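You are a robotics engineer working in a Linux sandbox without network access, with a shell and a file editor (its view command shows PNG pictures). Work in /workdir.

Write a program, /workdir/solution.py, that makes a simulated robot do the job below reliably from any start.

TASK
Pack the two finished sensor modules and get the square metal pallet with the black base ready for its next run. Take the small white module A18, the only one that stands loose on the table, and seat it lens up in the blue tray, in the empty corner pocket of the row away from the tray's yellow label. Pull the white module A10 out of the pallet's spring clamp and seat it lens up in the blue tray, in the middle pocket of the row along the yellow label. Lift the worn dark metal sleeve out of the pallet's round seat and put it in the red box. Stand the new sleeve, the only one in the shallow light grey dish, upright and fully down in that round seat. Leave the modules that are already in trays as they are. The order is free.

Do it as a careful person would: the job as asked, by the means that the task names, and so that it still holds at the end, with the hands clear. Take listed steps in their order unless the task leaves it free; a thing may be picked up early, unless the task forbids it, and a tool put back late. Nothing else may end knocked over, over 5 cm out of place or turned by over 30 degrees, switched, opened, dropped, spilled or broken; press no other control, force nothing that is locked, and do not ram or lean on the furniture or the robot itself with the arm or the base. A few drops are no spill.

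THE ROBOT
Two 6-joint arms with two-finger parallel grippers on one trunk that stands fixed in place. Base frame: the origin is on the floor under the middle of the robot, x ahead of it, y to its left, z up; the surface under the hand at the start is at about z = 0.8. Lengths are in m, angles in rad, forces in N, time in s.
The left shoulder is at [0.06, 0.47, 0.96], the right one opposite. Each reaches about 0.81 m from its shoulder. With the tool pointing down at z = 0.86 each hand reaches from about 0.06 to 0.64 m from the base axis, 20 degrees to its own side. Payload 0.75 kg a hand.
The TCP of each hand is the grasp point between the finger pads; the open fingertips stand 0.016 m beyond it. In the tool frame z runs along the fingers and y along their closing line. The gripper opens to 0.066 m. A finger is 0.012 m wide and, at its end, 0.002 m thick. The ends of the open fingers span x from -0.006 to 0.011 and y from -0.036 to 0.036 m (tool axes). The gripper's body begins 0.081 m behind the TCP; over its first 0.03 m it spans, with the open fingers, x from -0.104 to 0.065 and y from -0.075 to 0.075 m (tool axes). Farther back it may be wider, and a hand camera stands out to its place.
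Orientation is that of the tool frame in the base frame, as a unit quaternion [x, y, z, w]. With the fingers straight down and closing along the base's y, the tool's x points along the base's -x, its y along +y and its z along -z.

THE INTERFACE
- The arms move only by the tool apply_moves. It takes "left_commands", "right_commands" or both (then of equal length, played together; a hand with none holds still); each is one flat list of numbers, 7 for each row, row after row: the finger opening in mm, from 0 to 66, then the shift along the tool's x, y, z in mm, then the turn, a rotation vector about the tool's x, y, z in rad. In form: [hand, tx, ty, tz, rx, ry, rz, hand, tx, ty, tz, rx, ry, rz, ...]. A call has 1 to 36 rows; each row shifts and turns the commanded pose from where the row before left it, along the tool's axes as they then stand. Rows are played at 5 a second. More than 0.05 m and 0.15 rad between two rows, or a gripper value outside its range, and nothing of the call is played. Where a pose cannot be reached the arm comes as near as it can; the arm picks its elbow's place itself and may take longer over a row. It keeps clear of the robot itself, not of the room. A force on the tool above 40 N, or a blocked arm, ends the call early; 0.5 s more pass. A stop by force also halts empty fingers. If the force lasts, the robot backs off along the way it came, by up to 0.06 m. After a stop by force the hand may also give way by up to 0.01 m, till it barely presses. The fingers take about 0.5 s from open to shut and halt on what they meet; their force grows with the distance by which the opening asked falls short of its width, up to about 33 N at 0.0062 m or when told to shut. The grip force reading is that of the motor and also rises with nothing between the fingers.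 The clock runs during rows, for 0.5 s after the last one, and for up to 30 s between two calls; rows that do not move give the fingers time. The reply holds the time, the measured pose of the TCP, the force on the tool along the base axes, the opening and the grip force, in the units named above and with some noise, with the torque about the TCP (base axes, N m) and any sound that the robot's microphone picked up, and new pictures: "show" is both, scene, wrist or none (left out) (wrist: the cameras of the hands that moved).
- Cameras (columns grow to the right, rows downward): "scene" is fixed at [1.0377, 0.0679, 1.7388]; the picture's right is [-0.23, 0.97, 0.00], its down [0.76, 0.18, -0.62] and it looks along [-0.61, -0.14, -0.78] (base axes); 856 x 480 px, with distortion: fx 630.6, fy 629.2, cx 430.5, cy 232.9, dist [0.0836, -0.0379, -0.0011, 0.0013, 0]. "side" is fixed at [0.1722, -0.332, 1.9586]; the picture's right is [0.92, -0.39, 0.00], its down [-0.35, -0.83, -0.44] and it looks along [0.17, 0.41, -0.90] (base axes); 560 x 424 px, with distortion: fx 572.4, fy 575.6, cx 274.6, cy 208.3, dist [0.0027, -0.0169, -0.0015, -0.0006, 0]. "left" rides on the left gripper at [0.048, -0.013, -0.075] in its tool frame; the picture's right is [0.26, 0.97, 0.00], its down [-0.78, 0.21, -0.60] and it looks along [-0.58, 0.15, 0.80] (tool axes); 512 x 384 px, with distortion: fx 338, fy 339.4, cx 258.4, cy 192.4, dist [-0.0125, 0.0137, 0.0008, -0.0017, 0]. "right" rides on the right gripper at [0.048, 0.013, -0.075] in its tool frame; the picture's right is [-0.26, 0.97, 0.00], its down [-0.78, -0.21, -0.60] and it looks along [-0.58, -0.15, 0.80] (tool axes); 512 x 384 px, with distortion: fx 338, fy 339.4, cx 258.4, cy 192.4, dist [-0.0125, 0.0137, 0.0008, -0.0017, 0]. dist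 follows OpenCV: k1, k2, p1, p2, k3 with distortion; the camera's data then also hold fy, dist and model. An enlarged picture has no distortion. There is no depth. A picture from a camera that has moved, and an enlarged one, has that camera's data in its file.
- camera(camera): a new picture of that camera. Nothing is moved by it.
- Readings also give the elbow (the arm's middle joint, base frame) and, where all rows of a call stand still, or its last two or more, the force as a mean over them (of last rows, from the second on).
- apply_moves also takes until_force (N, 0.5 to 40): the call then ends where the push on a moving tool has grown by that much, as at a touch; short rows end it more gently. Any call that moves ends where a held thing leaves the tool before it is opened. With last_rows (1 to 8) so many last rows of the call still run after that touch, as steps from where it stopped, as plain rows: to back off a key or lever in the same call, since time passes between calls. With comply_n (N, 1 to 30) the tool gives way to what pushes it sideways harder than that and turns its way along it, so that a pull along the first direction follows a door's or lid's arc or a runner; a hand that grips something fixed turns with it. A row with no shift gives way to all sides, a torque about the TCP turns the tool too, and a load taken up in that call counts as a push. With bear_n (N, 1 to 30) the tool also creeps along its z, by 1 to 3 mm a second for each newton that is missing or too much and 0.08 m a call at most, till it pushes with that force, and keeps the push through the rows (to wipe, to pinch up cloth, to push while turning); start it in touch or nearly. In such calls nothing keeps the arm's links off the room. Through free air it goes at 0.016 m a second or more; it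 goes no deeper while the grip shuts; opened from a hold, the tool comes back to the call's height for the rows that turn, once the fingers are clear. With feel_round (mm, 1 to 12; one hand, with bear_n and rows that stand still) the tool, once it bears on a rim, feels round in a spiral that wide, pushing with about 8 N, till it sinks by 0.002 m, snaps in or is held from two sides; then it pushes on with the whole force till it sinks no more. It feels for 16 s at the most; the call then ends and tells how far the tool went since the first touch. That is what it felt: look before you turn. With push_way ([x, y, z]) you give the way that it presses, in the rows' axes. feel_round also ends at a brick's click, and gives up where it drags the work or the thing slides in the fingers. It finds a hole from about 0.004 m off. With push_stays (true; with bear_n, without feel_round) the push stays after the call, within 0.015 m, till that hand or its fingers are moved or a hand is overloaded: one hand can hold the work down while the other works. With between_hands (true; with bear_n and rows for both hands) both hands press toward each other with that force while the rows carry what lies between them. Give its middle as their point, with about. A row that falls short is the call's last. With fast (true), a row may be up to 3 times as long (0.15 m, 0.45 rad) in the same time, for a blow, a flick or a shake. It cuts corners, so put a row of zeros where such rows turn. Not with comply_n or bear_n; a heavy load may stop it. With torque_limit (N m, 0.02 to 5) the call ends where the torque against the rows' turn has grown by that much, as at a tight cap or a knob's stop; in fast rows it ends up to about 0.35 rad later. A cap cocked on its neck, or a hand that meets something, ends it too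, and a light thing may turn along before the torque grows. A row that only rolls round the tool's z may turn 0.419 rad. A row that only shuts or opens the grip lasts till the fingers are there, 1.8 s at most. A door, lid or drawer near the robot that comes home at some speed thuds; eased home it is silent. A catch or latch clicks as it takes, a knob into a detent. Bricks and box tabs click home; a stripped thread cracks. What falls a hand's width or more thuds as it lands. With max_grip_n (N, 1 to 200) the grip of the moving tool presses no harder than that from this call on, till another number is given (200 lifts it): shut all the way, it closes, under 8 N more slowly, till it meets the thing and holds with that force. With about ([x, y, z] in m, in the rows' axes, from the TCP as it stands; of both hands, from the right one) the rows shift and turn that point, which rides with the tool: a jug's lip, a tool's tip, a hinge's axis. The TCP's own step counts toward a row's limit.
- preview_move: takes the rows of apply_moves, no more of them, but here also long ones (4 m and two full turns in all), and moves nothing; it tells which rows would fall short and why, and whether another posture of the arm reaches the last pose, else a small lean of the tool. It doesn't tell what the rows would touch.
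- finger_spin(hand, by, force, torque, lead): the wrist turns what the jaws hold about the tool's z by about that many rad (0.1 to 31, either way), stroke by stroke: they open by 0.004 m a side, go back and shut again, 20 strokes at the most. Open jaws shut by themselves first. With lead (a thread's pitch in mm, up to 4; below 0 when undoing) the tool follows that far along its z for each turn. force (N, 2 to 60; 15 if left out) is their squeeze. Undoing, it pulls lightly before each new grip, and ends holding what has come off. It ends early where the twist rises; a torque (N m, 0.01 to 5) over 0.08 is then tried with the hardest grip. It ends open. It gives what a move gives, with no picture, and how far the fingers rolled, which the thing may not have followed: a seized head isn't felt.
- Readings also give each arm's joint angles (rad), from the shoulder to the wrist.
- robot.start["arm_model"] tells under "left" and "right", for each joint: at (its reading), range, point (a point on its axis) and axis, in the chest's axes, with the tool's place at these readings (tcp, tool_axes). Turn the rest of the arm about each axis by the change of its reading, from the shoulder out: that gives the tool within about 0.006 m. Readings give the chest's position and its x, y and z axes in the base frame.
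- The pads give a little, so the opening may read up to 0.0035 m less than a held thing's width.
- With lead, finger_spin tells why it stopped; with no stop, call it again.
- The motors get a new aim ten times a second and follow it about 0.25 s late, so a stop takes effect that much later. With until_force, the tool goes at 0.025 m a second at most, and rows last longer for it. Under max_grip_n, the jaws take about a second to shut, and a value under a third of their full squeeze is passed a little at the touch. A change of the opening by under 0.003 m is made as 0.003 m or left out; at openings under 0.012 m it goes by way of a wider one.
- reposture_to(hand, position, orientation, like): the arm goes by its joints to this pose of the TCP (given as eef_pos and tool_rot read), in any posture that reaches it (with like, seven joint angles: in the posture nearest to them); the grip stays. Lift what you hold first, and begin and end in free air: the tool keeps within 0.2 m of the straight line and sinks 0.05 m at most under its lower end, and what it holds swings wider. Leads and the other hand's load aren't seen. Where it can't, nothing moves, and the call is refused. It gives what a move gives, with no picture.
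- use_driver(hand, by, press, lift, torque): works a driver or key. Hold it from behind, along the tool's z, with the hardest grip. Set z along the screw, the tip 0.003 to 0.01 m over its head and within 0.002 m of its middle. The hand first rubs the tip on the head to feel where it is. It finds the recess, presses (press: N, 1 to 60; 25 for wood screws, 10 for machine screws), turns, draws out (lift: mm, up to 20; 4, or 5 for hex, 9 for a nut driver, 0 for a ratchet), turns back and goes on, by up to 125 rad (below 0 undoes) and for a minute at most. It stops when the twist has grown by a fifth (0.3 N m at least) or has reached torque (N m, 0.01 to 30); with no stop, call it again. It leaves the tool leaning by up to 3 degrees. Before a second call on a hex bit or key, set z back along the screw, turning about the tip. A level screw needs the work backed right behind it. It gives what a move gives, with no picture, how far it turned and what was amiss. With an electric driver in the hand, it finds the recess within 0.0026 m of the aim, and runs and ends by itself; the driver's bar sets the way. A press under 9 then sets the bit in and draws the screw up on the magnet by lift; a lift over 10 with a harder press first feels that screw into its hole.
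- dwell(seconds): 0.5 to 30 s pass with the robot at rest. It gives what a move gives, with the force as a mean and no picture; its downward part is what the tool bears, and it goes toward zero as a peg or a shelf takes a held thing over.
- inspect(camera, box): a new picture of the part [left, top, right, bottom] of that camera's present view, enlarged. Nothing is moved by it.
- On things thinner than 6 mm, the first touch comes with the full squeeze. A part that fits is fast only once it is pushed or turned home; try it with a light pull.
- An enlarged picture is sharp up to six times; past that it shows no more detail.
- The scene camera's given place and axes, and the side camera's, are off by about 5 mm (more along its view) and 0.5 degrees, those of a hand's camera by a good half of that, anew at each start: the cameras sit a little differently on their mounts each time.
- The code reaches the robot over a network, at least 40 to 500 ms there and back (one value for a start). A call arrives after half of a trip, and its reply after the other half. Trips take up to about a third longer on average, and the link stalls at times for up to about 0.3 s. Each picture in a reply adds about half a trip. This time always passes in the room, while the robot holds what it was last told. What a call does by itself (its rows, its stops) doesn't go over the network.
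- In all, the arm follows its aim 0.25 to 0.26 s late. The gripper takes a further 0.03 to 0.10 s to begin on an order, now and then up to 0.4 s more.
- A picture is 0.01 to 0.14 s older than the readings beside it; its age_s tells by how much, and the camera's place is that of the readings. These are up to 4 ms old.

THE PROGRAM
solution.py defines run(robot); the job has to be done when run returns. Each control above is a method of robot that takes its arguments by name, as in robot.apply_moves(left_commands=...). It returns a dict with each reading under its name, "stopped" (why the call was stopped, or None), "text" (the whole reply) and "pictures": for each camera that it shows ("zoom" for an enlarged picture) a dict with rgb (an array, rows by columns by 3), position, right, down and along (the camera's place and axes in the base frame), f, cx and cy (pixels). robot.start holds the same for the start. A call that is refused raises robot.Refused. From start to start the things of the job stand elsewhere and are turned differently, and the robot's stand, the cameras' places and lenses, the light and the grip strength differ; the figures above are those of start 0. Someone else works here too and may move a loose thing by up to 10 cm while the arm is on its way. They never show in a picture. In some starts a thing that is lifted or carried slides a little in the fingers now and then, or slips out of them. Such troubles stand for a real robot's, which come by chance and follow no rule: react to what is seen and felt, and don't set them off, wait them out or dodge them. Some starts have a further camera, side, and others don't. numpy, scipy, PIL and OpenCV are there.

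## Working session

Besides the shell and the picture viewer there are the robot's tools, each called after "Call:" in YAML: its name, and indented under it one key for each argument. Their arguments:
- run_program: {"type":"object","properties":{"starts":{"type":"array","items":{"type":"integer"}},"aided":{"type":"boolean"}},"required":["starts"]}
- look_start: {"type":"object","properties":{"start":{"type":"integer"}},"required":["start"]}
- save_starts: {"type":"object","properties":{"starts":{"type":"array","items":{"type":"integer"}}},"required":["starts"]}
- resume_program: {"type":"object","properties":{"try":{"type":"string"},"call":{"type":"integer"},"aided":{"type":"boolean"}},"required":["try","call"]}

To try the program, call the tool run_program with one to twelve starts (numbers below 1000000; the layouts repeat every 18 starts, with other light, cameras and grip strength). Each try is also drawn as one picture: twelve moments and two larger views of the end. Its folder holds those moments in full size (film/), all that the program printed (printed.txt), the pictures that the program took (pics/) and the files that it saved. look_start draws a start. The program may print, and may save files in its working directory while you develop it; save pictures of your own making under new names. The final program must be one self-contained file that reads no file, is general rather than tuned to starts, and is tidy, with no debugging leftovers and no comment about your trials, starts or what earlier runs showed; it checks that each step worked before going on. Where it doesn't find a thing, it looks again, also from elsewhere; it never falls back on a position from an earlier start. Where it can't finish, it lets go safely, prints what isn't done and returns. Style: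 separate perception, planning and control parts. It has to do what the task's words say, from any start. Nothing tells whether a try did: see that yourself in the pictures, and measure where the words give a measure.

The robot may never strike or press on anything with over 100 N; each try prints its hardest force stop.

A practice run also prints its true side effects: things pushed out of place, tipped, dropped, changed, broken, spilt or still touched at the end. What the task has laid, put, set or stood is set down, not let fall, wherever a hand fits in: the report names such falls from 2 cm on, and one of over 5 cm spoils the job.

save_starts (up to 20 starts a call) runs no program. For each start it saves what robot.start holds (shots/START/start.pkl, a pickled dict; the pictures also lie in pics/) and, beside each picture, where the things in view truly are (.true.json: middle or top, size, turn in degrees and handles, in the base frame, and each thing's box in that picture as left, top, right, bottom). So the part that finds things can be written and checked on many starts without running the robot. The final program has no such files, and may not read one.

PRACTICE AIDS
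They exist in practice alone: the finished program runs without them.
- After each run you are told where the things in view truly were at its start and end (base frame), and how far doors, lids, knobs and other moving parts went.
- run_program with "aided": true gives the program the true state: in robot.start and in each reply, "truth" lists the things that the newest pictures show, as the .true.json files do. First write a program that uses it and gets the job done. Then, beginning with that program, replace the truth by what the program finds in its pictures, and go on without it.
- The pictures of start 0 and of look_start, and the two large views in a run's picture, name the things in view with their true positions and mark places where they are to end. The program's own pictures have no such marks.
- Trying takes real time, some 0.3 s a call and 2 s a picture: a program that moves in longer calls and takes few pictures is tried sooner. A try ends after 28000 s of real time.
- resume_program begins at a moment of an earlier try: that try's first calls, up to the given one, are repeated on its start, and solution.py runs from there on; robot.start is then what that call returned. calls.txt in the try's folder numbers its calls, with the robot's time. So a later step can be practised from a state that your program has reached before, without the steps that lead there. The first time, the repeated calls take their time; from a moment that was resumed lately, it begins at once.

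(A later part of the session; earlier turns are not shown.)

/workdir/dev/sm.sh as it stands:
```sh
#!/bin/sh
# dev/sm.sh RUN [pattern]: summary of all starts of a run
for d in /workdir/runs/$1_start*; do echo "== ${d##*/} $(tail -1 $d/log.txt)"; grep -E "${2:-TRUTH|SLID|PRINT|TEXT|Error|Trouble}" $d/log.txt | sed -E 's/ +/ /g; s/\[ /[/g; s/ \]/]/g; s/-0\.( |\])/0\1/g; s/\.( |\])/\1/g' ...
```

```bash
cd /workdir; cat src/p7_control.py
```

```text
# ======================================================================== control

class Play:
    """Learns how far short of their commands the soft joints of an arm come to rest.

    A Kalman filter over: the error of the commanded pose as it is kept track of (6), the sag of each
    joint (6), its friction against the way it went (6), and how the shoulder's two grow with the reach.
    """

    def __init__(self, side):
        self.side = side
        self.state = np.r_[np.zeros(6), (0, -5, -1, 0, 0, 0), (1.5, 17, 6, 1.5, 2.5, 2), -20, 25] * 1e-3
        self.covariance = np.diag(np.r_[np.zeros(6), (1, 6, 4, 1.5, 3, 1.5), (0.7, 4, 2, 0.7, 1, 1), 25, 20] * 1e-3) ** 2

    def lose_track(self, q, shift, turn):
        A = adjoint(forward(self.side, q))
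        self.covariance[:6], self.covariance[:, :6] = 0, 0
        self.covariance[:6, :6] = A @ spread(shift, turn) @ A.T

    def _terms(self, q, ways):
        reach = np.linalg.norm((apply(forward(self.side, q), -HAND * EZ) - SHOULDER[self.side])[:2])
        return np.c_[np.eye(6), np.diag(ways), np.outer(np.eye(6)[1], (reach - 0.4) * np.array([1, ways[1]]))]

    def command_for(self, q, ways):
        return q + self._terms(q, ways) @ self.state[6:]

    def learn(self, q, miss, ways, travel):
        """Takes in how far the joints missed; gives the correction of the commanded pose."""
        drift = (0.15 + min(travel, 1)) * np.array([0.5, 2.5, 1.5, 0.5, 1, 0.5]) * 1e-3
        self.covariance += np.diag(np.r_[np.zeros(6), drift, drift, 0, 0] ** 2)
        to_joints = np.linalg.inv(jacobian(self.side, q))
        H = np.c_[-to_joints @ adjoint(inverse(forward(self.side, q))), self._terms(q, ways)]
        noise = to_joints @ spread(0.4 * MM, 0.003) @ to_joints.T
        moving = np.array([0.7, 2, 1.5, 1, 1, 1]) * 1e-3 * (1 + 3 * min(travel, 0.7))
        noise += np.diag(np.where(ways, moving, self.state[12:18] + 0.002) ** 2)
        gain = self.covariance @ H.T @ np.linalg.inv(H @ self.covariance @ H.T + noise)
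        self.covariance -= gain @ H @ self.covariance
        self.state += gain @ miss
        self.state[12:18] = np.maximum(self.state[12:18], 0)
        correction, self.state[:6] = twist(self.state[:6]), 0
        return correction


class Arm:
    """Drives one arm to wanted joint readings."""

    WIDEST, MOST_ROWS = 0.066, 36

    def __init__(self, robot, world, side):
        self.robot, self.world, self.side, self.hand = robot, world, side, world.hands[side]
        self.command, self.opening = self.hand.joints.copy(), self.WIDEST
        self.play = Play(side)
        self.play.lose_track(self.command, 8 * MM, 0.025)

    def _rows(self, commands):
        """Rows that lead through these joint commands, each with the command that it ends on."""
        rows, last = [], self.command
        for command in commands:
            whole = difference(forward(self.side, last), forward(self.side, command))
            count = 1 + int(max(np.linalg.norm(whole[:3]) / 0.045, np.linalg.norm(whole[3:]) / 0.135))
            stops = np.linspace(last, command, count + 1)
            poses = forward(self.side, stops)
            for A, B, stop in zip(poses, poses[1:], stops[1:]):
                step = difference(A, B)
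                rows.append(([self.opening / MM, *(step[:3] / MM), *step[3:]], stop))
            last = command
        return rows

    def _play(self, commands, show):
        rows = self._rows(commands)
        while rows:
            batch, rows = rows[:self.MOST_ROWS], rows[self.MOST_ROWS:]
            numbers = [float(number) for row, _ in batch for number in row]
            try:
                reply = self.robot.apply_moves(**{self.side + "_commands": numbers},
                                               show="wrist" if show and not rows else "none")
            except self.robot.Refused as refusal:
                raise Trouble(f"a move was refused ({refusal})") from refusal
            self.world.take_reading(reply)
            self.command = batch[-1][1]
            if reply["stopped"] or "out of reach" in reply["text"]:
                self.command = self.hand.joints.copy()
                self.play.lose_track(self.command, 5 * MM, 0.015)
                raise Trouble(f"the {self.side} arm did not get there ({reply['stopped'] or 'out of reach'})")
        return self.world.view(self.side, reply["pictures"][self.side]) if show else None

    def follow(self, path, show=True, free=True):
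        """Goes through the joint readings of the path, a row for each; gives the hand's view at the end."""
        start = last = self.hand.joints
        commands, ways = [], np.zeros(6)
        for q in path:
            moved = np.abs(q - last) > 0.0008
            ways, last = np.where(moved, np.sign(q - last), ways), np.where(moved, q, last)
            commands.append(self.play.command_for(last, ways))
        view = self._play(commands + commands[-1:] * 5 + [self.play.command_for(last, 0.3 * ways)], show)
        if free:
            correction = self.play.learn(last, last - self.hand.joints, ways, np.abs(last - start).max())
            self.command = joints_for(self.side, correction @ forward(self.side, self.command))
        return view

    def glide(self, *poses, pace=10 * MM, show=True, free=True):
        """Takes the tool along straight lines to where it truly is at these poses."""
        path = []
        for start, end in zip((self.world.tool(self.side),) + poses, poses):
            step = difference(start, end)
            count = 1 + int(max(np.linalg.norm(step[:3]) / pace, np.linalg.norm(step[3:]) / 0.06))
            shares = np.sin(np.arange(1, count + 1) / count * math.pi / 2)
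            path += [start @ twist(share * step) for share in shares] + [end] * 2 * (end is not poses[-1])
        path = self.world.joints_for(self.side, np.array(path))
        if not within_limits(path).all():
            raise Trouble(f"the {self.side} arm cannot reach that far")
        return self.follow(path, show, free)

    def travel(self, corners, show=True):
        """Goes by straight stretches of its joints, easing in and out of each."""
        path = []
        for a, b in zip(corners, corners[1:]):
            tips = forward(self.side, np.linspace(a, b, 6))[:, :3, 3]
            length = np.linalg.norm(np.diff(tips, axis=0), axis=1).sum()
            count = 2 + int(max(length / 0.025, np.linalg.norm(b - a) / 0.09))
            shares = np.arange(1, count + 1) / count
            path.extend(a + np.outer(shares - 0.1 * np.sin(2 * math.pi * shares), b - a))
        return self.follow(path, show)

    def grip(self, opening, show=False):
        self.opening = min(opening, self.WIDEST)
        return self._play([self.command] * 2, show)


class Scout:
    """Takes pictures, and finds the things in them."""

    AREA = (0.2, 0.78), (-0.5, 0.58)

    def __init__(self, robot, world):
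        self.robot, self.world = robot, world

    def look(self, camera):
        return self.world.view(camera, self.robot.camera(camera=camera)["pictures"][camera])

    def close_up(self, view, points):
        """An enlarged picture of the part of a view that holds the points; None if it does not hold them."""
        pixels, depth = view.project(points)
        middle = (pixels.min(axis=0) + pixels.max(axis=0)) / 2
        if depth.min() < 0.02 or not view.inside(middle, -10):
            return None
        size = view.size * np.clip(((np.ptp(pixels, axis=0) + 24) / view.size).max(), 1 / 6, 1)
        corner = np.clip(middle - size / 2, 0, view.size - size)
        reply = self.robot.inspect(camera=view.camera, box=[int(n) for n in (*corner, *(corner + size))])
        return self.world.view(view.camera, reply["pictures"]["zoom"])

    def study(self, view, but=None):
        """Learns from the large things that a view shows well."""
        world = self.world
        shares = {name: world.in_sight(view, name) for name in LARGE if name in world and name != but}
        for name in sorted(shares, key=shares.get, reverse=True):
            if shares[name] > 0.35:
                world.unsettle(name, 0.5 * MM, 0.3 * DEG)
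                world.observe(view, name, least=World.CLEAR)

    def misses(self, view, name, share):
        """Whether a close look does not show a thing, though that share of it should be in sight."""
        world = self.world
        close = self.close_up(view, apply(world[name], world.kinds[name].corners))
        world.unsettle(name, 0.5 * MM, 0.5 * DEG)
        return close is not None and world.in_sight(close, name) > share and not world.observe(close, name)

    def find_host(self, view, name):
        world, kind = self.world, HOSTS[name]
        area = [(at - 0.12, at + 0.12) for at in world[name][:2, 3]] if name in world.lost else self.AREA
        world.aim(view)
        for fit in search(view, kind, *area)[:4]:
            if fit.evidence < 0.1 or not has_colours(view, kind.shape, fit.pose):
                continue
            T = levelled(fit.pose)
            close = self.close_up(view, apply(T, kind.corners)) or view
            _, seen, _ = world.try_pose(close, kind, T, resting(T, 4 * MM, 4 * DEG))
            if seen.evidence > kind.proof:
                world.enter(name, kind, T, resting(T, 0.015, 5 * DEG))
                world.observe(close, name, least=0.1)
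                return True
        return False

    def find_post(self, views):
        """Much else has long plain edges too, so every view has a say on each guess at the post."""
        world, best = self.world, (0.2, None)
        for view in views:
            for guess in search(view, POST, *self.AREA)[:3]:
                for flip in (0, math.pi):
                    T = levelled(guess.pose) @ standing(0, 0, flip, 0)
                    fits = [world.try_pose(other, POST, T, resting(T, 4 * MM, 2 * DEG))[1] for other in views]
                    support = np.mean([fit.evidence for fit in fits])
                    if support > best[0]:
                        best = support, levelled(max(fits, key=lambda fit: fit.evidence).pose)
            if best[0] > 0.48:
                break
        if best[1] is not None:
            world.enter("post", POST, best[1], resting(best[1], 5 * MM, 2 * DEG))
            for view in views:
                world.observe(view, "post", least=World.CLEAR)

    def find_at(self, view, name, host, stance):
        """Looks whether a small thing stands at a given place, or lies askew there."""
        world, kind = self.world, SMALL[name]
        T = world[host] @ stance if host else stance
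        close = self.close_up(view, apply(T, 1.3 * kind.corners))
        if close is None or world.ground(T[:3, 3]) != host:
            return False
        ties = {host: adjoint(inverse(stance))} if host else {name: np.eye(6)}
        leeways = resting(T, 2 * MM, 5 * DEG), spread(3 * MM, 10 * DEG)
        standing_fit, askew = (world.try_pose(close, kind, T, leeway, ties)[1] for leeway in leeways)
        is_askew = askew.evidence - 0.12 > standing_fit.evidence
        if max(standing_fit.evidence, askew.evidence - 0.12) < world.proof(name, T):
            return False
        world.enter(name, kind, askew.pose if is_askew else T, leeways[is_askew], host)
        world.observe(close, name)
        return True

    def find_around(self, view, name, around, reach, host=None):
        """Looks closely for a small thing within reach of a point, on a host or on the table."""
        world, kind, level = self.world, SMALL[name], TABLE + FLOORS[host]
        spans = np.add.outer(around[:2], (-reach, reach))
        close = self.close_up(view, np.array(list(itertools.product(*(spans + (-0.02, 0.02)), (level, level + 0.03)))))
        if close is None:
            return False
        others = [world[other][:2, 3] for other in world.lying_about() if other not in LARGE]
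        for fit in search(close, kind, *spans, level, count=6):
            T = levelled(fit.pose, level)
            if (fit.evidence > world.proof(name, T) and fit.share > 0.45 and world.ground(T[:3, 3]) == host
                    and all(np.linalg.norm(T[:2, 3] - other) > 0.012 for other in others)):
                world.enter(name, kind, T, resting(T, 0.01, 5 * DEG), host)
                world.observe(close, name)
                return True
        return False

    def find_loose(self, view, name):
        """Looks for a small thing at the dark spots on the open table, preferring those near where it was."""
        self.world.aim(view)
        spots, strengths = dark_spots(view, *self.AREA)
        if not len(spots):
            return False
        bare = bare_around(view, bare_table(view), spots)
        merits = np.minimum(strengths, 0.6) * bare ** 2
        if name in self.world.lost:
            merits /= 1 + (np.linalg.norm(spots - self.world[name][:2, 3], axis=1) / 0.12) ** 4
        return any(bare[index] > 0.4 and self.find_around(view, name, spots[index], 0.018)
                   for index in np.argsort(-merits)[:7])

    def find(self, view, name):
        """Looks for a thing in a view: where it last stood, on the things near there, then on the open table."""
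        world = self.world
        if name in HOSTS:
            return self.find_host(view, name)
        if name in world.rests and self.find_at(view, name, *world.rests[name]):
            return True
        hosts = ["dish"] if name == "new" else []
        if name in world.lost:
            hosts = [host for host in HOSTS if host in world
                     and np.linalg.norm((world[host] - world[name])[:2, 3]) < world.kinds[host].radius + 0.05]
        return (any(self.find_around(view, name, world[host][:3, 3], 0.7 * world.kinds[host].radius, host)
                    for host in hosts if host in world)
                or (name == "A18" or name in world.lost) and self.find_loose(view, name))

    def find_in_pockets(self, view):
        """Which of the tray's pockets the view shows filled (True) or empty (False)."""
        world, found = self.world, {}
        close = self.close_up(view, apply(world["tray"], TRAY.corners))
        if close is None or not world.observe(close, "tray", least=0.25):
            return found
        for pocket, stance in POCKETS.items():
            world.aim(close, but=pocket)
            poses = [world["tray"] @ stance @ standing(0, 0, turn, 0) for turn in (0, math.pi)]
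            fit = max((locate(close, MODULE.shape, Fit(T, resting(T, MM, 2 * DEG))) for T in poses),
                      key=lambda fit: fit.evidence)
            if fit.share > 0.5 and fit.count > 60:
                found[pocket] = fit.score > 0.25
                if found[pocket]:
                    T = min(poses, key=lambda T: np.linalg.norm(difference(T, fit.pose)))
                    world.enter(pocket, MODULE, T, resting(T, MM, 2 * DEG), "tray")
        return found
```

```bash
cd /workdir; cat src/p8_job.py
```

```text
# ======================================================================== the job

class Job:
    STEPS = {"worn": "the worn sleeve in the red box", "A10": "module A10 in its pocket",
             "A18": "module A18 in its pocket", "new": "the new sleeve in the round seat"}
    ATTEMPTS = 20
    LOOKOUTS = np.array(list(itertools.product((0.4, 0.6), (-0.3, -0.1, 0.1, 0.3), [TABLE])))

    def __init__(self, robot):
        self.world = World(robot.start)
        self.planner, self.scout = Planner(self.world), Scout(robot, self.world)
        self.arms = {side: Arm(robot, self.world, side) for side in SIDES}
        self.filled, self.done, self.setbacks = {}, set(), 0

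    def rest_joints(self, side):
        inward = -25 * DEG if side == "left" else 25 * DEG
        return joints_for(side, standing(*SHOULDER[side][:2], inward, 0) @ standing(0.22, 0, inward, 1.1)
                          @ pose(rotation=POINTING_DOWN))

    def draw_back(self, side):
        start, rest = self.world.hands[side].joints, self.rest_joints(side)
        self.arms[side].travel([start, np.r_[start[0], rest[1:5], start[5]], rest], show=False)

    def go(self, side, joints, show=True):
        return self.arms[side].travel(self.planner.route(side, joints), show)

    def park(self, side):
        if np.abs(self.world.hands[side].joints - self.rest_joints(side)).max() > 0.1:
            self.go(side, self.rest_joints(side), show=False)

    def vantages(self, points=()):
        """Views of the bench: from the cameras as they stand with the free hands parked, then from over the points."""
        world = self.world
        free = [side for side, hand in world.hands.items() if not hand.held]
        for side in free:
            self.park(side)
        for camera in (*world.given, *SIDES):
            yield self.scout.look(camera)
        for point in points:
            for side in sorted(SIDES, key=lambda side: (side not in free, np.linalg.norm(point - SHOULDER[side]))):
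                try:
                    self.park(SIDES[side == "left"])
                    view = self.go(side, self.planner.viewpoint(side, point, 0.25))
                except Trouble:
                    continue
                yield view
                break

    def survey(self):
        """Maps the bench from afar."""
        world, scout = self.world, self.scout
        for side in SIDES:
            self.draw_back(side)
        views = list(self.vantages())
        for view in views:
            if view.camera in SIDES:
                world.calibrate(view)
            scout.study(view)
            for name in HOSTS:
                if name not in world:
                    scout.find(view, name)
        scout.find_post(views)
        if "pallet" in world:
            self.load_pallet()
        for view in views:
            for name in ("new", "A18"):
                if name not in world:
                    scout.find(view, name)
            if "tray" in world and len(self.filled) < len(POCKETS):
                self.filled = {**scout.find_in_pockets(view), **self.filled}
        for view in views:
            world.aim(view)
            world.clutter.add(view, world.hulls())

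    def load_pallet(self):
        for name, stance in (("A10", CLAMP), ("worn", SEAT)):
            self.world.enter(name, SMALL[name], self.world["pallet"] @ stance, resting(stance, 1.5 * MM, 2 * DEG), "pallet")

    def seek(self, name):
        """Looks for a thing that is not on the map, from one place after another."""
        world = self.world
        points = list(world.clutter.least_seen(self.LOOKOUTS))
        if name in world.lost:
            points.insert(0, np.append(world[name][:2, 3], TABLE))
        for view in self.vantages(points):
            self.scout.study(view)
            if self.scout.find(view, name):
                return
        raise Impasse(f"{name} cannot be found")

    def require(self, *names):
        for name in names:
            if name not in self.world:
                self.seek(name)
                if name == "pallet" and "A10" not in self.world.hosts:
                    self.load_pallet()

    def empty_corner(self):
        """The corner pocket of the row away from the label that had no module in it."""
        views = self.vantages([self.world["tray"][:3, 3]])
        while not any(corner in self.filled for corner in ((1, -1), (1, 1))):
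            view = next(views, None)
            if view is None:
                raise Impasse("the tray's corner pockets cannot be seen")
            self.filled = {**self.scout.find_in_pockets(view), **self.filled}
        return min(((1, -1), (1, 1)), key=lambda corner: self.filled.get(corner, 0.5))

    def check(self, view, name, share=0.0):
        """Learns from the hand's view, which has to show a thing if that share of it should be in sight."""
        world = self.world
        if world.hosts[name]:
            self.check(view, world.hosts[name], share=0.3)
        world.unsettle(name, 0.25 * MM, 0.25 * MM / world.kinds[name].radius)
        if world.in_sight(view, name) < share:
            world.observe(view, name, least=World.CLEAR)
        elif not (world.observe(view, name) or world.observe_widely(view, name)):
            world.distrust(view.camera)
            raise Lost(name)

    def take_bearings(self, side, name, grasp):
        """Shows the hand's camera the large things near a thing, till the arm's error is known well there."""
        world = self.world
        nearest = sorted((other for other in HOSTS if other in world),
                         key=lambda other: np.linalg.norm(world[other][:3, 3] - world[name][:3, 3]))
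        for other in nearest[:2]:
            if world.doubt(side, world.joints_for(side, world[name] @ grasp.pose), name) > 7 * MM:
                with contextlib.suppress(Trouble):
                    self.scout.study(self.go(side, self.planner.viewpoint(side, world[other][:3, 3], 0.25)))

    def check_held(self, view, in_touch=False):
        hand = self.world.hands[view.camera]
        if hand.opening < 4 * MM:
            raise Lost(hand.held)
        self.world.observe_held(view, in_touch)

    def check_carried(self, view, place, in_touch=False):
        self.check_held(view, in_touch)
        if place.host:
            self.check(view, place.host, share=0.3)
        else:
            self.scout.study(view)

    def steer(self, side, wanted, point, check, slop):
        """Moves the tool to a pose that the pictures keep correcting, till a point of it is near enough.

        Where a small correction does not overcome the joints' friction, the tool comes down anew.
        """
        world, run_up = self.world, []
        for attempt in range(7):
            check(self.arms[side].glide(*run_up, wanted()))
            miss = apply(world.tool(side), point) - apply(wanted(), point)
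            if np.linalg.norm(miss / slop) < 1 + 0.25 * max(attempt - 1, 0):
                return miss
            if attempt > 1 and miss[2] > 5 * MM:
                raise Trouble(f"the {side} hand is held back")
            run_up = [shifted(wanted(), 0.01 * EZ)] if miss[2] < -2 * MM or attempt % 3 == 2 else []
        raise Trouble(f"the {side} hand does not settle")

    def pick(self, name, grasp, lift=Planner.LIFT):
        world, side = self.world, grasp.side
        arm, hand = self.arms[side], world.hands[side]
        self.planner.intend(side, world[name] @ grasp.pose)
        self.park(SIDES[side == "left"])
        arm.grip(grasp.width + Planner.SPREAD)
        if not world.hosts[name]:
            self.take_bearings(side, name, grasp)

        def wanted(back):
            return lambda: backed(world[name] @ grasp.pose, back)

        def check(view):
            self.check(view, name)

        view = self.go(side, self.planner.standoff(side, wanted(0.085)() @ pose(6 * MM * EX)))
        self.scout.study(view, but=world.hosts[name])
        self.check(view, name, share=0.5)
        self.steer(side, wanted(Planner.BACK), TIP, check, 3 * MM)
        self.steer(side, wanted(0.018), TIP, check, 2 * MM)
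        self.steer(side, wanted(0), TIP, check, 1.4 * MM)
        view = arm.grip(0, show=True)
        if not 4 * MM < hand.opening < grasp.width + 2.5 * MM:
            raise Trouble(f"the fingers did not close on {name}")
        world.unsettle(name, *((2 * MM, 25 * DEG) if grasp.roughness else (1.2 * MM, 12 * DEG)))
        if not world.observe(view, name):
            raise Trouble(f"{name} does not sit between the fingers as planned")
        world.take_hold(view, name)
        self.check_held(arm.glide(shifted(world.tool(side), lift * EZ), pace=6 * MM, free=False))

    def over(self, side, place, shift):
        """The tool's pose at which what it holds is off its place by this shift."""
        return shifted(place.pose(self.world), shift) @ inverse(self.world.hands[side].hold)

    def hover(self, side, place, shift, slop, in_touch=False):
        self.steer(side, lambda: self.over(side, place, shift), self.world.hands[side].hold[:3, 3],
                   lambda view: self.check_carried(view, place, in_touch), slop)

    def lower_into(self, side, place):
        """Lowers the held thing into its place; where it meets the rim instead, aims a little aside."""
        world, arm, hand = self.world, self.arms[side], self.world.hands[side]

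        def offset():
            return world[hand.held][:3, 3] - place.pose(world)[:3, 3]

        aim = Aim(place.leeway, place.pose(world)[:3, 3] - apply(self.over(side, place, 0 * EZ), hand.mount[:3, 3]))
        for _ in range(4):
            lateral = aim.best()
            self.hover(side, place, (place.rim + 0.012) * EZ, 2.5 * MM)
            self.hover(side, place, lateral + (place.rim + 0.0025) * EZ, (0.45 * place.leeway,) * 2 + (2 * MM,), True)
            for depth in (0.5 * MM, 2.5 * MM):
                if offset()[2] > MM:
                    view = arm.glide(self.over(side, place, lateral - depth * EZ), pace=3 * MM, free=False)
                    self.check_carried(view, place, in_touch=True)
            if offset()[2] < 2.2 * MM:
                return
            aim.failed(offset())
        raise Trouble(f"{hand.held} does not go down into its place")

    def lower_onto_table(self, side, place):
        """The bare table gives the hand no sight of its height, so the thing is lowered till it holds the hand back."""
        world, arm = self.world, self.arms[side]
        self.hover(side, place, 0.015 * EZ, 3 * MM)
        for height in np.arange(7, -22, -4) * MM:
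            before, wanted = world.tool(side)[2, 3], self.over(side, place, height * EZ)
            arm.glide(wanted, pace=3 * MM, show=False, free=False)
            if world.tool(side)[2, 3] > max(wanted[2, 3] + 3.5 * MM, before - 1.5 * MM):
                self.check_held(arm.glide(world.tool(side), free=False), in_touch=True)
                world.touch(side, TABLE)
                return
        raise Trouble("the table cannot be felt")

    def put(self, side, place, straight=False):
        world, arm, hand = self.world, self.arms[side], self.world.hands[side]
        name = hand.held
        self.planner.intend(side, self.over(side, place, 0 * EZ))
        if not straight:
            view = self.go(side, self.planner.standoff(side, self.over(side, place, (Planner.LIFT + 0.005) * EZ)))
            if place.host:
                self.scout.study(view, but=place.host)
            self.check_carried(view, place)
        if place.host:
            self.lower_into(side, place)
        else:
            self.lower_onto_table(side, place)
        world.let_go(arm.grip(hand.opening + 9 * MM, show=True), place.host, place.pose(world)[2, 3])
        self.check(arm.glide(backed(world.tool(side), Planner.BACK)), name)

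    def recover(self):
        """Opens empty fingers and takes the hands up from the things."""
        world = self.world
        for side, hand in world.hands.items():
            arm, tool = self.arms[side], world.tool(side)
            if hand.held and hand.opening < 4 * MM:
                world.lose(hand.held)
            with contextlib.suppress(Trouble):
                if not hand.held and arm.opening == 0:
                    arm.grip(hand.opening + 9 * MM)
                if tool[2, 3] < TABLE + 0.1:
                    arm.glide(shifted(tool, 0.04 * EZ) if hand.held else backed(tool, 0.05), show=False)

    def goal(self, name):
        self.require("pallet", *{"worn": ["box"], "new": ["dish"]}.get(name, ["tray"]))
        if name == "worn":
            return Tub("box")
        if name == "new":
            if self.world.hosts["worn"] == "pallet":
                raise Impasse("the round seat is not free")
            return Place("pallet", SEAT, 4.2 * MM, 1.3 * MM)
        return Place("tray", POCKETS[(-1, 0) if name == "A10" else self.empty_corner()], 4 * MM, 1.5 * MM)

    def haul(self, name):
        """Draws a module that stands out of reach of every grasp a little way along, just off the table."""
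        world = self.world
        plan = SMALL[name] is MODULE and not world.hosts[name] and self.planner.haul(name)
        if not plan:
            raise Lost(name, "cannot be taken where it seems to be")
        pinch, end = plan
        self.pick(name, pinch, lift=0.01)
        T = end @ world.hands[pinch.side].hold
        self.put(pinch.side, Place(None, levelled(T)), straight=True)

    def advance(self, name, goal):
        """Takes a thing up, or puts it down at its goal or on the way there."""
        plan = self.planner.carriage(name, goal)
        hand = self.world.holder(name)
        if hand:
            self.put(hand.side, plan[1] if plan else self.planner.refuge(hand.side))
        elif plan:
            self.pick(name, plan[0])
        else:
            self.haul(name)

    def attempt(self, step, *arguments):
        """Does a step, and makes ready for another if it goes wrong; whether there is any use in going on."""
        try:
            step(*arguments)
        except Trouble as trouble:
            print(trouble)
            self.setbacks += 1
            self.planner.failed()
            if isinstance(trouble, Lost):
                self.world.lose(trouble.name)
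            self.recover()
            return not isinstance(trouble, Impasse)
        return True

    def work_on(self, name):
        goal = self.goal(name)
        self.require(*(other for other in HOSTS if other in self.world.lost), name)
        if not self.world.holder(name) and goal.holds(self.world, name):
            self.done.add(name)
        else:
            self.advance(name, goal)

    def set_down(self, side):
        self.put(side, self.planner.refuge(side))

    def reorient(self):
        """Forgets what was learned about the free arms, and checks the map against the view from afar."""
        world = self.world
        view = next(self.vantages())
        for side, hand in world.hands.items():
            if not hand.held:
                world.forget(side)
        for name in ("tray", "box", "dish"):
            if name in world and self.scout.misses(view, name, share=0.4):
                world.lose(name)

    def achieve(self, name):
        """Works on a thing till it is at its goal; failing that, leaves it standing somewhere safe."""
        before = self.setbacks
        for _ in range(self.ATTEMPTS):
            if self.setbacks >= before + 3:
                self.attempt(self.reorient)
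                before = self.setbacks
            if name in self.done or not self.attempt(self.work_on, name):
                break
        for side, hand in 3 * list(self.world.hands.items()):
            if hand.held:
                self.attempt(self.set_down, side)

    def review(self):
        """Looks once more, with the hands out of the way, whether the things are still where they were put."""
        view = next(self.vantages())
        self.scout.study(view)
        for name in sorted(self.done):
            if self.scout.misses(view, name, share=0.8):
                self.done.remove(name)
                raise Lost(name)

    def run(self):
        self.attempt(self.survey)
        for _ in range(2):
            if len(self.done) < len(self.STEPS):
                for name in self.STEPS:
                    self.achieve(name)
                self.attempt(self.review)
        for side in SIDES:
            self.attempt(self.park, side)
        for name, step in self.STEPS.items():
            if name not in self.done:
                print("Not done:", step)


def run(robot):
    Job(robot).run()
```

```bash
cd /workdir; dev/sm.sh 026 "SLID|PRINT|TEXT|Error|Trouble" 130 8; cat dev/hooks.py
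```

```text
== 026_start103 [80] cpu 95
[20] held worn still 0.34 slid 0.40 [-0.1 0 0.6 -0.7 -0.9 0] SLID true [-13 -260 71] tilt 1
== 026_start104 [112] cpu 111
[70] PRINT A18 is not where it was
== 026_start105 [108] cpu 128
[26] held worn still 0.13 slid 0.41 [0.4 -0.8 -0.1 -2.5 -1.3 0] SLID true [124 -188 63] tilt 5
[27] held worn still 0.47 slid 0.64 [0.6 -1.1 0.3 -2.9 -1.5 0] SLID true [0 -3 30] tilt 3
[28] held worn still 0.60 slid 0.64 [0.2 -0.4 -0.2 -0.8 -0.5 0] SLID true [-4 1 14] tilt 1
[56] PRINT A18 is not where it was
[95] held new still 0.65 slid 0.72 [0.4 0.3 -0.6 -0.9 1.2 0] SLID true [0 0 27] tilt 1
== 026_start106 [88] cpu 90
== 026_start107 [162] cpu 128
[56] PRINT the right hand is held back
[121] held new still 0.46 slid 0.58 [0.4 -0.3 -1 0 0.6 0] SLID true [-3 0 47] tilt 3
[144] PRINT new does not go down into its place
[147] held new still 0.45 slid 0.54 [0 0.1 -0.3 -0.3 0 0] SLID true [1 0 51] tilt 4
== 026_start108 [112] cpu 112
== 026_start109 [124] cpu 110
[24] held worn still 0.38 slid 0.45 [-0.1 0.1 0.7 -0.6 -1 0] SLID true [22 -228 70] tilt 0
[106] PRINT the left hand does not settle
== 026_start110 [95] cpu 103
[21] held worn still 0.48 slid 0.52 [0 -0.1 0.2 -0.7 -1 0] SLID true [-66 -278 71] tilt 1
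[36] held A10 still -0.05 slid 0.54 [0.2 -0.4 -5.3 2.5 -0.1 -0.4] SLID true [2 1 51] tilt 3
[59] held A18 still 0.22 slid 0.70 [-0.4 0 -4 0.3 -1.7 0] SLID true [-1 8 50] tilt 2
[75] held new still 0.50 slid 0.56 [-0.1 0.1 0.4 -0.3 -0.7 0] SLID true [174 43 3] tilt 1
[76] held new still -0.03 slid 0.44 [-0.3 -0.2 -5.4 -0.6 -0.2 0] SLID true [3 -1 47] tilt 1
== 026_start111 [99] cpu 126
[60] held A18 still -0.09 slid 0.59 [-0.5 0 -4.5 0.7 6.1 -0.3] SLID true [-1 -3 50] tilt 7
[75] held new still 0.59 slid 0.66 [0 0.1 0.3 -0.1 -0.9 0] SLID true [173 43 1] tilt 1
[90] held new still 0.40 slid 0.59 [-1 1.1 -1 4.3 4.4 -0.1] SLID true [-1 0 15] tilt 4
== 026_start112 [104] cpu 109
[86] held new still 0.53 slid 0.61 [-0.1 0.1 0.6 -0.5 -1 0] SLID true [175 44 3] tilt 0
== 026_start113 [135] cpu 115
[22] held worn still 0.47 slid 0.50 [0 0 -0.4 0.1 -0.5 0] SLID true [96 -197 73] tilt 1
[89] PRINT A18 is not where it was
== 026_start114 [110] cpu 113


# ---------------------------------------------------------------- dev hooks
import pickle as _pk, traceback as _tb, time as _time, os as _os
np.set_printoptions(precision=1, suppress=True, linewidth=200)
_LOG, _REC, _N, _OBS, _STAT = [], [], [0], [], []
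_DRAW = _os.environ.get("DRAW")


def _log(*a):
    _LOG.append(f"[{_N[0]}] " + " ".join(str(x) for x in a))


def _d(A, B):
    d = difference(A, B)
    return np.r_[d[:3] * 1000, d[3:] / DEG]


class _Robot:
    def __init__(s, r):
        s.r, s.start, s.Refused = r, r.start, r.Refused
        _REC.append(("start", {}, s._slim(r.start)))

    def _slim(s, rep):
        rep = dict(rep)
        rep["pictures"] = {k: dict(c, rgb=cv2.imencode(".png", np.asarray(c["rgb"]))[1]) if not _DRAW else None for k, c in rep.get("pictures", {}).items()}
        return rep

    def __getattr__(s, name):
        def call(**kw):
            _N[0] += 1
            rep = getattr(s.r, name)(**kw)
            _REC.append((name, kw, s._slim(rep)))
            _watch(rep)
            extra = [l for l in rep["text"].split("\n") if l and not l.startswith(("time", "left", "right", "chest"))]
            if name == "apply_moves" and extra: _log("TEXT", extra)
            if name == "apply_moves":
                side = "left" if "left_commands" in kw else "right"
                _log("move", side[0], "t=%.0f" % rep["time"], "rows", len(kw[side + "_commands"]) // 7, "open %.1f" % (rep[side + "_opening"] * 1000), "F", np.array(rep[side + "_wrist_force"]))
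            return rep
        return call


def _overlay(view, shape, T, tag):
    if not _DRAW: return
    im = cv2.resize(view.rgb[..., ::-1].copy(), None, fx=2, fy=2, interpolation=cv2.INTER_CUBIC)
    o = Outline(view, shape, T)
    if len(o):
        for p, k in zip(o.pixels, o.matches(1.0)[1]):
            cv2.circle(im, tuple(np.round(((p + .5) * 2 - .5) * 8).astype(int)), 8, (0, 255, 0) if k > 0.4 else (0, 0, 255), -1, cv2.LINE_AA, 3)
    cv2.imwrite(f"{_DRAW}/{_N[0]:03d}_{tag}.jpg", im)


def _wrap(cls, name):
    def deco(f):
        old = getattr(cls, name)
        setattr(cls, name, lambda *a, **k: f(old, *a, **k))
    return deco


@_wrap(World, "observe")
def _(old, w, view, name, **k):
    rel = inverse(view.pose) @ w[name]
    seen = old(w, view, name, **k)
    fit = _FITS[-1]
    if fit.count and not isinstance(name, tuple):
        _OBS.append((_N[0], name, view.camera, view.pose.copy(), inverse(view.pose) @ w[name], fit.score if seen else -1, [s.planes.astype(np.float32) for s in view.screens]))
    if fit.count:
        _log("  obs", view.camera[:2], name, "sc %.2f n %d sh %.2f" % (fit.score, fit.count, fit.share), "sd %.1f chi %.0f" % _STAT[-1], "inn", _d(rel, inverse(view.pose) @ w[name]), "" if seen else "UNSEEN")
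        _overlay(view, w.kinds[name].shape, w[name], str(name))
    return seen


@_wrap(World, "doubt")
def _(old, w, side, q, name):
    r = old(w, side, q, name)
    _log("  doubt", side, name, "%.1f" % (r * 1000))
    return r


@_wrap(World, "take_hold")
def _(old, w, view, name):
    old(w, view, name)
    h = w.hands[view.camera]
    _log("HOLD", name, "n", len(h.sight.rows), "mid", apply(h.hold, (0, 0, 0.01)) * 1000, "axis", h.hold[:3, 2] / DEG)
    _overlay(view, h.sight, w[name], "hold")


@_wrap(World, "observe_held")
def _(old, w, view, in_touch):
    h = w.hands[view.camera]
    H = h.hold
    _FITS.clear()
    fit = old(w, view, in_touch)
    still, slid = _FITS[0], _FITS[-1]
    T = w.tool(h.side) @ H
    _log("  held", h.held, "still %.2f slid %.2f" % (still.evidence, slid.evidence), _d(T, slid.pose), "SLID" if h.hold is not H else "", _truth(h.held))
    _overlay(view, h.sight, w[h.held], "held")
    return fit


@_wrap(World, "let_go")
def _(old, w, view, *a):
    name = w.hands[view.camera].held
    T = w[name]
    old(w, view, *a)
    _log("  LETGO", name, "settled %.2f askew %.2f" % tuple(f.evidence for f in _FITS[-2:]), _d(T, _FITS[-2].pose), _d(T, _FITS[-1].pose), _truth(name))
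    _overlay(view, w.hands[view.camera].sight, w[name], "letgo")


_FITS, _locate = [], locate


def locate(*a):
    _FITS[:] = _FITS[-3:] + [_locate(*a)]
    return _FITS[-1]


_IDX = {"A18": (0, 1), "A10": (2, 3), "worn": (4, 5), "new": (6, 7)}
_LAST = {}


def _truth(name):
    t = _REC[-1][2].get("truth")
    if not t or len(t) < 8 or t[7]["name"] != "round pallet seat": return ""
    a, b = (t[i] for i in _IDX[name])
    return "true %s tilt %s" % (np.round((np.array(a["centre"]) - b.get("top", b.get("centre"))) * 1000).astype(int), a["tilt"])


def _watch(rep):
    t = rep.get("truth")
    if not t or len(t) < 8 or t[7]["name"] != "round pallet seat": return
    for i, n in enumerate(("A18", "pk18", "A10", "pk10", "worn", "box", "new", "seat")):
        p = np.array(t[i].get("centre", t[i].get("top")))
        held = any(rep.get(s + "_gripper_force", 0) > 5 and np.linalg.norm(p - rep[s + "_eef_pos"]) < 0.06 for s in SIDES)
        if "left_opening" not in rep: held = _LAST.get(n, (0, 0))[1]
        if n in _LAST and not held and np.linalg.norm(p - _LAST[n][0]) > 0.0025:
            _log("TRUTH", n, "was held" if _LAST[n][1] else "moved", np.round(_LAST[n][0] * 1000).astype(int), np.round(p * 1000).astype(int), "tilt", t[i].get("tilt"), "yaw", t[i]["yaw"])
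        _LAST[n] = p, held


@_wrap(World, "try_pose")
def _(old, w, view, kind, T, cov, ties=None):
    r = old(w, view, kind, T, cov, ties)
    st = difference(r[0].pose, r[1].pose)
    _STAT[:] = [(1000 * math.sqrt(np.linalg.eigvalsh(r[0].covariance[:3, :3]).max()), st[:5] @ np.linalg.solve(r[0].covariance[:5, :5], st[:5]))]
    if ties is None: _log("  try", view.camera[:2], (T[:2, 3] * 1000), "sc %.2f n %d sh %.2f" % (r[1].score, r[1].count, r[1].share))
    return r


@_wrap(World, "calibrate")
def _(old, w, view):
    m = w.hands[view.camera].mount
    fit = old(w, view)
    _log("  cal", view.camera, "%.2f" % fit.score, _d(m, w.hands[view.camera].mount))
    return fit


@_wrap(Arm, "follow")
def _(old, a, path, *x, **k):
    q0 = a.hand.joints.copy()
    r = old(a, path, *x, **k)
    _log("  bend %.2f dq" % (path[-1][2] - STRAIGHT_ELBOW), np.round((path[-1] - q0) * 1000).astype(int), "miss", (path[-1] - a.hand.joints) * 1000, "mm", (forward(a.side, a.hand.joints) - forward(a.side, path[-1]))[:3, 3] * 1000)
    return r


@_wrap(Planner, "carriage")
def _(old, p, name, goal):
    _pk.dump((p.world.belief.values, {s: (h.joints, h.opening, h.mount, h.held, h.hold) for s, h in p.world.hands.items()}, list(p.world.kinds), p.world.hosts, p.world.clutter.__dict__), open(f"{_DRAW or '.'}/plan{_N[0]:03d}.pkl", "wb"))
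    r = old(p, name, goal)
    if r is None: return _log("PLAN", name, "none")
    g, pl = r
    _log("PLAN", name, g.side, "w %.0f tilt %.0f r %.1f" % (g.width * 1000, math.degrees(math.asin(g.pose[2, 0])), g.roughness), "to", pl.host, pl.pose(p.world)[:3, 3] * 1000, "yaw %.0f" % (yaw_of(pl.pose(p.world)) / DEG))
    return g, pl


@_wrap(Planner, "haul")
def _(old, p, name):
    r = old(p, name)
    if r: _log("PLAN haul", r[0].side, "r %.1f tilt %.0f" % (r[0].roughness, math.degrees(math.asin(r[0].pose[2, 0]))), _d(p.world[name], r[1] @ inverse(r[0].pose)))
    return r


@_wrap(Job, "steer")
def _(old, j, *a, **k):
    n = _N[0]
    r = old(j, *a, **k)
    _log("STEER", _N[0] - n, "miss", r * 1000)
    return r


@_wrap(Job, "put")
def _(old, j, side, place, **k):
    name = j.world.hands[side].held
    r = old(j, side, place, **k)
    _log("PUT", name, _d(place.pose(j.world), j.world[name]), _truth(name), "play", j.arms[side].play.state[6:] * 1000, "err", j.world.belief[side][:6] / DEG, j.world.belief[side][6:] * 1000)
    return r


@_wrap(Job, "survey")
def _(old, j):
    old(j)
    _log("SURVEY", {n: (*np.round(j.world[n][:2, 3] * 1000).astype(int).tolist(), round(yaw_of(j.world[n]) / DEG)) for n in j.world.kinds}, j.filled)


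_search = search


def search(view, kind, *a, **k):
    r = _search(view, kind, *a, **k)
    _log("  search", view.camera, "r%.0f" % (kind.radius * 1000), [("%.2f" % f.evidence, *np.round(f.pose[:2, 3] * 1000).astype(int).tolist()) for f in r[:3]])
    return r


_run, _print = run, print


def print(*a):
    _log("PRINT", *a)
    _print(*a)


def run(robot):
    t0 = _time.process_time()
    try:
        _run(_Robot(robot))
    except BaseException:
        _log(_tb.format_exc())
        _print(_tb.format_exc()[-600:])
    finally:
        _log("cpu %.0f" % (_time.process_time() - t0))
        open(f"{_DRAW}/log.txt" if _DRAW else "log.txt", "w").write("\n".join(_LOG) + "\n")
        if not _DRAW: _pk.dump(_REC, open("rec.pkl", "wb"))
        _pk.dump(_OBS, open(f"{_DRAW}/obs.pkl" if _DRAW else "obs.pkl", "wb"))
```

```bash
cd /workdir; cat src/p5_world.py
```

```text
class Belief:
    """A Kalman filter over named poses and vectors.

    `ties` are dicts {name: matrix}, which give some error as a sum over the errors of the named values.
    """

    def __init__(self):
        self.values, self.spans, self.covariance = {}, {}, np.zeros((0, 0))

    def __getitem__(self, name):
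        return self.values[name]

    def _matrix(self, ties, rows):
        H = np.zeros((rows, len(self.covariance)))
        for name, matrix in ties.items():
            H[:, self.spans[name]] = matrix
        return H

    def set(self, name, value, covariance, ties=None):
        size = len(covariance)
        if name not in self.spans:
            self.spans[name] = slice(len(self.covariance), len(self.covariance) + size)
            self.covariance = np.pad(self.covariance, (0, size))
        span, H = self.spans[name], self._matrix(ties or {}, size)
        shared = H @ self.covariance
        self.covariance[span], self.covariance[:, span] = shared, shared.T
        self.covariance[span, span] = shared @ H.T + covariance
        self.values[name] = value

    def loosen(self, covariance, effects):
        """Allows for an unseen change, which moves each named value by its matrix in `effects`."""
        G = self._matrix({name: matrix.T for name, matrix in effects.items()}, len(covariance)).T
        self.covariance += G @ covariance @ G.T

    def covariance_of(self, ties):
        H = self._matrix(ties, 6)
        return H @ self.covariance @ H.T

    def learn(self, ties, before, step, after):
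        """Takes in that the tied error, so far of covariance `before`, is `step` with covariance `after`."""
        gain = self.covariance @ self._matrix(ties, 6).T @ np.linalg.inv(before)
        self.covariance -= gain @ (before - after) @ gain.T
        self.covariance = (self.covariance + self.covariance.T) / 2
        change = gain @ step
        for name, value in self.values.items():
            part = change[self.spans[name]]
            self.values[name] = value @ twist(part) if value.ndim == 2 else value + part


def resting(T, shift, turn, sink=0.2 * MM, lean=0.15 * DEG):
    """Covariance, in a thing's axes, of its pose on a level surface."""
    A = adjoint(pose(rotation=T[:3, :3].T))
    return A @ spread((shift, shift, sink), (lean, lean, turn)) @ A.T


class Hand:
    """What is known of one arm: its last reading, its camera's mount and what it holds."""

    def __init__(self, side, start):
        self.side = side
        self.joints, self.opening = read_joints(side, start), start[side + "_opening"]
        self.mount = self.given_mount = inverse(forward(side, self.joints)) @ View(start["pictures"][side]).pose
        self.mount_score = 0.2
        self.held, self.hold, self.sight = None, None, None
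        self.palm = palm_solids(side)


class World:
    """Where the things and the hands truly are, as far as the pictures tell.

    The error of each arm is modelled as six joint offsets and a shift of its shoulder.
    """

    SEEN, CLEAR = 0.2, 0.3
    ARM_ERROR = np.diag(np.r_[np.array([1.0, 1.0, 1.5, 3.0, 3.0, 3.0]) * DEG, np.full(3, 4 * MM)] ** 2)

    def __init__(self, start):
        self.belief = Belief()
        self.kinds, self.hosts, self.rests, self.lost = {}, {}, {}, {}
        self.missed, self.clutter = [], Clutter()
        self.hands = {side: Hand(side, start) for side in SIDES}
        self.given = {name: View(start["pictures"][name]).pose for name in ("scene", "side")
                      if name in start["pictures"]}
        for side in SIDES:
            self.forget(side)
        for name, T in self.given.items():
            self.belief.set(name, T, spread((5 * MM, 5 * MM, 8 * MM), 0.5 * DEG))
        for side in SIDES:
            self.calibrate(View(start["pictures"][side], side))

    def __getitem__(self, name):
        hand = self.holder(name)
        return self.tool(hand.side) @ hand.hold if hand else self.belief[name]

    def __contains__(self, name):
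        return name in self.kinds

    # ---- the arms

    def frames(self, side, q=None):
        """True poses of upper arm, forearm and tool at these readings."""
        error = self.belief[side]
        return pose(error[6:]) @ links(side, (self.hands[side].joints if q is None else q) + error[:6])

    def tool(self, side, q=None):
        return self.frames(side, q)[2]

    def joints_for(self, side, T):
        """The readings at which the tool truly has these poses."""
        error = self.belief[side]
        return joints_for(side, pose(-error[6:]) @ T) - error[:6]

    def take_reading(self, reply):
        for side, hand in self.hands.items():
            joints = read_joints(side, reply)
            way = np.abs(joints - hand.joints)
            if way.max() > 0.002:
                drift = np.r_[0.0008 + 0.01 * way + 0.003 * way[:5].max(), np.full(3, 0.0002 + 0.002 * way.max())]
                self.belief.loosen(np.diag(drift ** 2), {side: np.eye(9)})
            hand.joints, hand.opening = joints, reply[side + "_opening"]

    def forget(self, side):
        self.belief.set(side, np.zeros(9), self.ARM_ERROR)

    def distrust(self, side):
        self.belief.loosen(self.ARM_ERROR / 12, {side: np.eye(9)})

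    def arm_solids(self, side):
        hand, (upper, fore, tool) = self.hands[side], self.frames(side)
        return [solid.moved(tool) for solid in hand.palm + finger_solids(hand.opening)] + [
            Solid.box((-35, 85), (-50, 50), (-60, 330)).moved(upper),
            Solid.box((-30, 30), (-45, 45), (-30, 320)).moved(fore)]

    # ---- the things

    def holder(self, name):
        return next((hand for hand in self.hands.values() if hand.held == name), None)

    def lying_about(self):
        return [name for name in self.kinds if not self.holder(name)]

    def hulls(self, but=None):
        return [solid.moved(self[name]) for name in self.lying_about() if name != but
                for solid in self.kinds[name].hull]

    def enter(self, name, kind, T, covariance, host=None):
        """Notes a thing; one that rests on a host shares the host's error."""
        ties = {host: adjoint(inverse(T) @ self[host])} if host else None
        self.kinds[name], self.hosts[name] = kind, host
        self.belief.set(name, T, covariance, ties)
        for guest, (guest_kind, stance) in self.lost.pop(name, {}).items():
            self.enter(guest, guest_kind, T @ stance, resting(stance, 1.5 * MM, 3 * DEG), name)

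    def ground(self, point):
        """The thing that would bear what stands at a point, or None for the table."""
        for host in FLOORS:
            if host in self and (np.abs(apply(inverse(self[host]), point)) < self.kinds[host].corners.max(axis=0))[:2].all():
                return host
        return None

    def note_rest(self, name):
        host = self.hosts[name]
        self.rests[name] = host, inverse(self[host]) @ self[name] if host else self[name]

    def guests(self, host):
        return [name for name in self.lying_about() if self.hosts[name] == host]

    def unsettle(self, name, shift, turn):
        """Allows for a thing having slid and turned on its ground, with all that rests on it."""
        effects = {other: adjoint(inverse(self[other]) @ self[name]) for other in [name] + self.guests(name)}
        self.belief.loosen(resting(self[name], shift, turn), effects)

    def lose(self, name):
        """Takes a thing off the map, with what rests on it; its last pose is kept."""
        hand = self.holder(name)
        if hand:
            self.belief.values[name], hand.held = self[name], None
        else:
            self.note_rest(name)
        self.lost[name] = {guest: (self.kinds.pop(guest), inverse(self[name]) @ self[guest])
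                           for guest in self.guests(name)}
        self.missed.append((name, self[name][:2, 3]))
        self.kinds.pop(name)

    def proof(self, name, T):
        """The evidence that a small thing needs to count as found at T; more where it was missed again and again."""
        times = sum(other == name and np.linalg.norm(T[:2, 3] - place) < 0.015 for other, place in self.missed)
        return SMALL[name].proof + 0.08 * max(times - 1, 0)

    # ---- the cameras

    def view(self, camera, picture):
        view = View(picture, camera)
        self.aim(view)
        return view

    def aim(self, view, but=None):
        """Gives the view its camera's pose as now believed, and the bodies in its way."""
        hand = self.hands.get(view.camera)
        if hand:
            tool = self.tool(hand.side)
            view.pose = tool @ hand.mount
            view.screens = [solid.moved(tool) for solid in finger_solids(hand.opening)]
        else:
            view.pose = self.belief[view.camera]
            view.screens = [solid for side in SIDES for solid in self.arm_solids(side)]
        for name, kind in self.kinds.items():
            if name != but:
                view.screens += [solid.moved(self[name]) for solid in kind.shape.solids]

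    def camera_ties(self, camera, T, q=None):
        """How the camera's error seems to move a thing at T."""
        if camera in self.given:
            return {camera: -adjoint(inverse(T) @ self.belief[camera])}
        q = self.hands[camera].joints if q is None else q
        tool = self.tool(camera, q)
        J = np.c_[jacobian(camera, q + self.belief[camera][:6]), np.vstack([tool[:3, :3].T, np.zeros((3, 3))])]
        return {camera: -adjoint(inverse(T) @ tool) @ J}

    def try_pose(self, view, kind, T, covariance, ties=None):
        """Fits a thing that may be at T, without believing it yet."""
        ties = {**self.camera_ties(view.camera, T), **(ties or {})}
        blur = spread(0.15 * MM + 0.002 * kind.radius, (1 * MM / kind.radius + 0.01) * 0.1)
        prior = Fit(T, self.belief.covariance_of(ties) + covariance + blur)
        return prior, locate(view, kind.shape, prior), ties

    def observe(self, view, name, least=SEEN, within=np.inf):
        """Looks for a known thing near its believed pose, and learns from it; whether it is seen."""
        self.aim(view, but=name)
        prior, fit, ties = self.try_pose(view, self.kinds[name], self[name], 0, {name: np.eye(6)})
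        if not self.kinds[name].period:
            fit.pose = fit.pose @ standing(0, 0, -difference(prior.pose, fit.pose)[5], 0)
        step = difference(prior.pose, fit.pose)
        if fit.score < least or fit.count < 25 or np.linalg.norm(step[:3]) > within:
            return False
        self.belief.learn(ties, prior.covariance, step, fit.covariance)
        seen = inverse(view.pose) @ fit.pose
        self.aim(view, but=name)
        if np.linalg.norm(step[:3]) > 4 * MM:
            rest = difference(inverse(view.pose) @ self[name], seen)
            self.belief.learn(ties, prior.covariance, rest, prior.covariance)
        return True

    def observe_widely(self, view, name):
        """Looks farther out for a thing, as if it had been nudged or the arm's error had changed."""
        kept = self.belief.covariance.copy()
        self.distrust(view.camera)
        self.unsettle(name, 4 * MM, 6 * DEG)
        seen = self.observe(view, name, least=self.CLEAR, within=0.015)
        if not seen:
            self.belief.covariance = kept
        return seen

    def doubt(self, side, q, name):
        """How far off a thing may be from where the hand, at these joint readings, would expect it."""
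        ties = {**self.camera_ties(side, self[name], q), name: np.eye(6)}
        return math.sqrt(np.linalg.eigvalsh(self.belief.covariance_of(ties)[:3, :3]).max())

    def in_sight(self, view, name):
        """The share of a thing's edges that the view should show."""
        self.aim(view, but=name)
        return Outline(view, self.kinds[name].shape, self[name], most=100).share

    def calibrate(self, view):
        """Finds how the camera sits on its hand, from the outlines of the empty fingers."""
        hand = self.hands[view.camera]
        view.pose, view.screens = hand.given_mount, []
        A = adjoint(view.pose)
        fit = locate(view, finger_shape(hand.opening), Fit(np.eye(4), A @ spread(3 * MM, 0.3 * DEG) @ A.T))
        if fit.score > hand.mount_score:
            hand.mount, hand.mount_score = inverse(fit.pose) @ view.pose, fit.score
        self.aim(view)
        return fit

    def take_hold(self, view, name):
        """Notes that the hand has closed on a thing, and how that looks from its camera."""
        hand = self.hands[view.camera]
        self.aim(view, but=name)
        hand.sight = as_seen(view, self.kinds[name].shape, self[name])
        self.note_rest(name)
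        hand.held, hand.hold, self.hosts[name] = name, inverse(self.tool(hand.side)) @ self[name], None

    def touch(self, side, level):
        """Learns the arm's error in height from what it holds having met the ground at this level."""
        T = pose(self[self.hands[side].held][:3, 3])
        ties = self.camera_ties(side, T)
        before = self.belief.covariance_of(ties) + spread(0.5 * MM, 0.1 * DEG)
        gain = before[2] / (before[2, 2] + (0.3 * MM) ** 2)
        self.belief.learn(ties, before, gain * (T[2, 3] - level), before - np.outer(gain, before[2]))

    def let_go(self, view, host, level):
        """Notes how a thing has settled as the fingers opened: upright on a level, or otherwise."""
        hand = self.hands[view.camera]
        name, T = hand.held, self[hand.held]
        self.aim(view, but=name)
        upright = levelled(T, level)
        settled = locate(view, hand.sight, Fit(upright, resting(upright, MM, 2 * DEG, 0.6 * MM, 0.7 * DEG)))
        askew = locate(view, hand.sight, Fit(T, spread(2.5 * MM, 7 * DEG)))
        hand.held = None
        if settled.evidence > askew.evidence - 0.15:
            T = levelled(settled.pose, level)
            self.enter(name, self.kinds[name], T, resting(T, 0.7 * MM, DEG), host)
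        else:
            self.enter(name, self.kinds[name], askew.pose, spread(MM, 3 * DEG), host)

    def observe_held(self, view, in_touch):
        """Follows the held thing where the view clearly shows that it has slid down or swung in the fingers.

        A sleeve, which is held by its middle, hardly swings unless it touches something.
        """
        hand = self.hands[view.camera]
        self.aim(view, but=hand.held)
        A = adjoint(inverse(hand.hold) @ pose(TIP))

        def fit(covariance):
            return locate(view, hand.sight, Fit(self[hand.held], A @ covariance @ A.T))

        is_module = self.kinds[hand.held] is MODULE
        down = np.r_[self.tool(hand.side)[2, :3] * (3 * MM, 0, 3 * MM), 0, 0, 0]
        swing = (8 if is_module else 4 if in_touch else 1.5) * DEG
        play = spread((0.7 * MM, 0.3 * MM, 0.7 * MM), (DEG, swing, DEG)) + np.outer(down, down)
        still, slid = fit(spread(0.15 * MM, 0.3 * DEG)), fit(play)
        if is_module and max(still.evidence, slid.evidence) < self.CLEAR:
            slid = fit(5 * play)
        if slid.evidence > max(still.evidence + (0.12 if in_touch else 0.035), self.CLEAR):
            hand.hold = inverse(self.tool(hand.side)) @ slid.pose
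```

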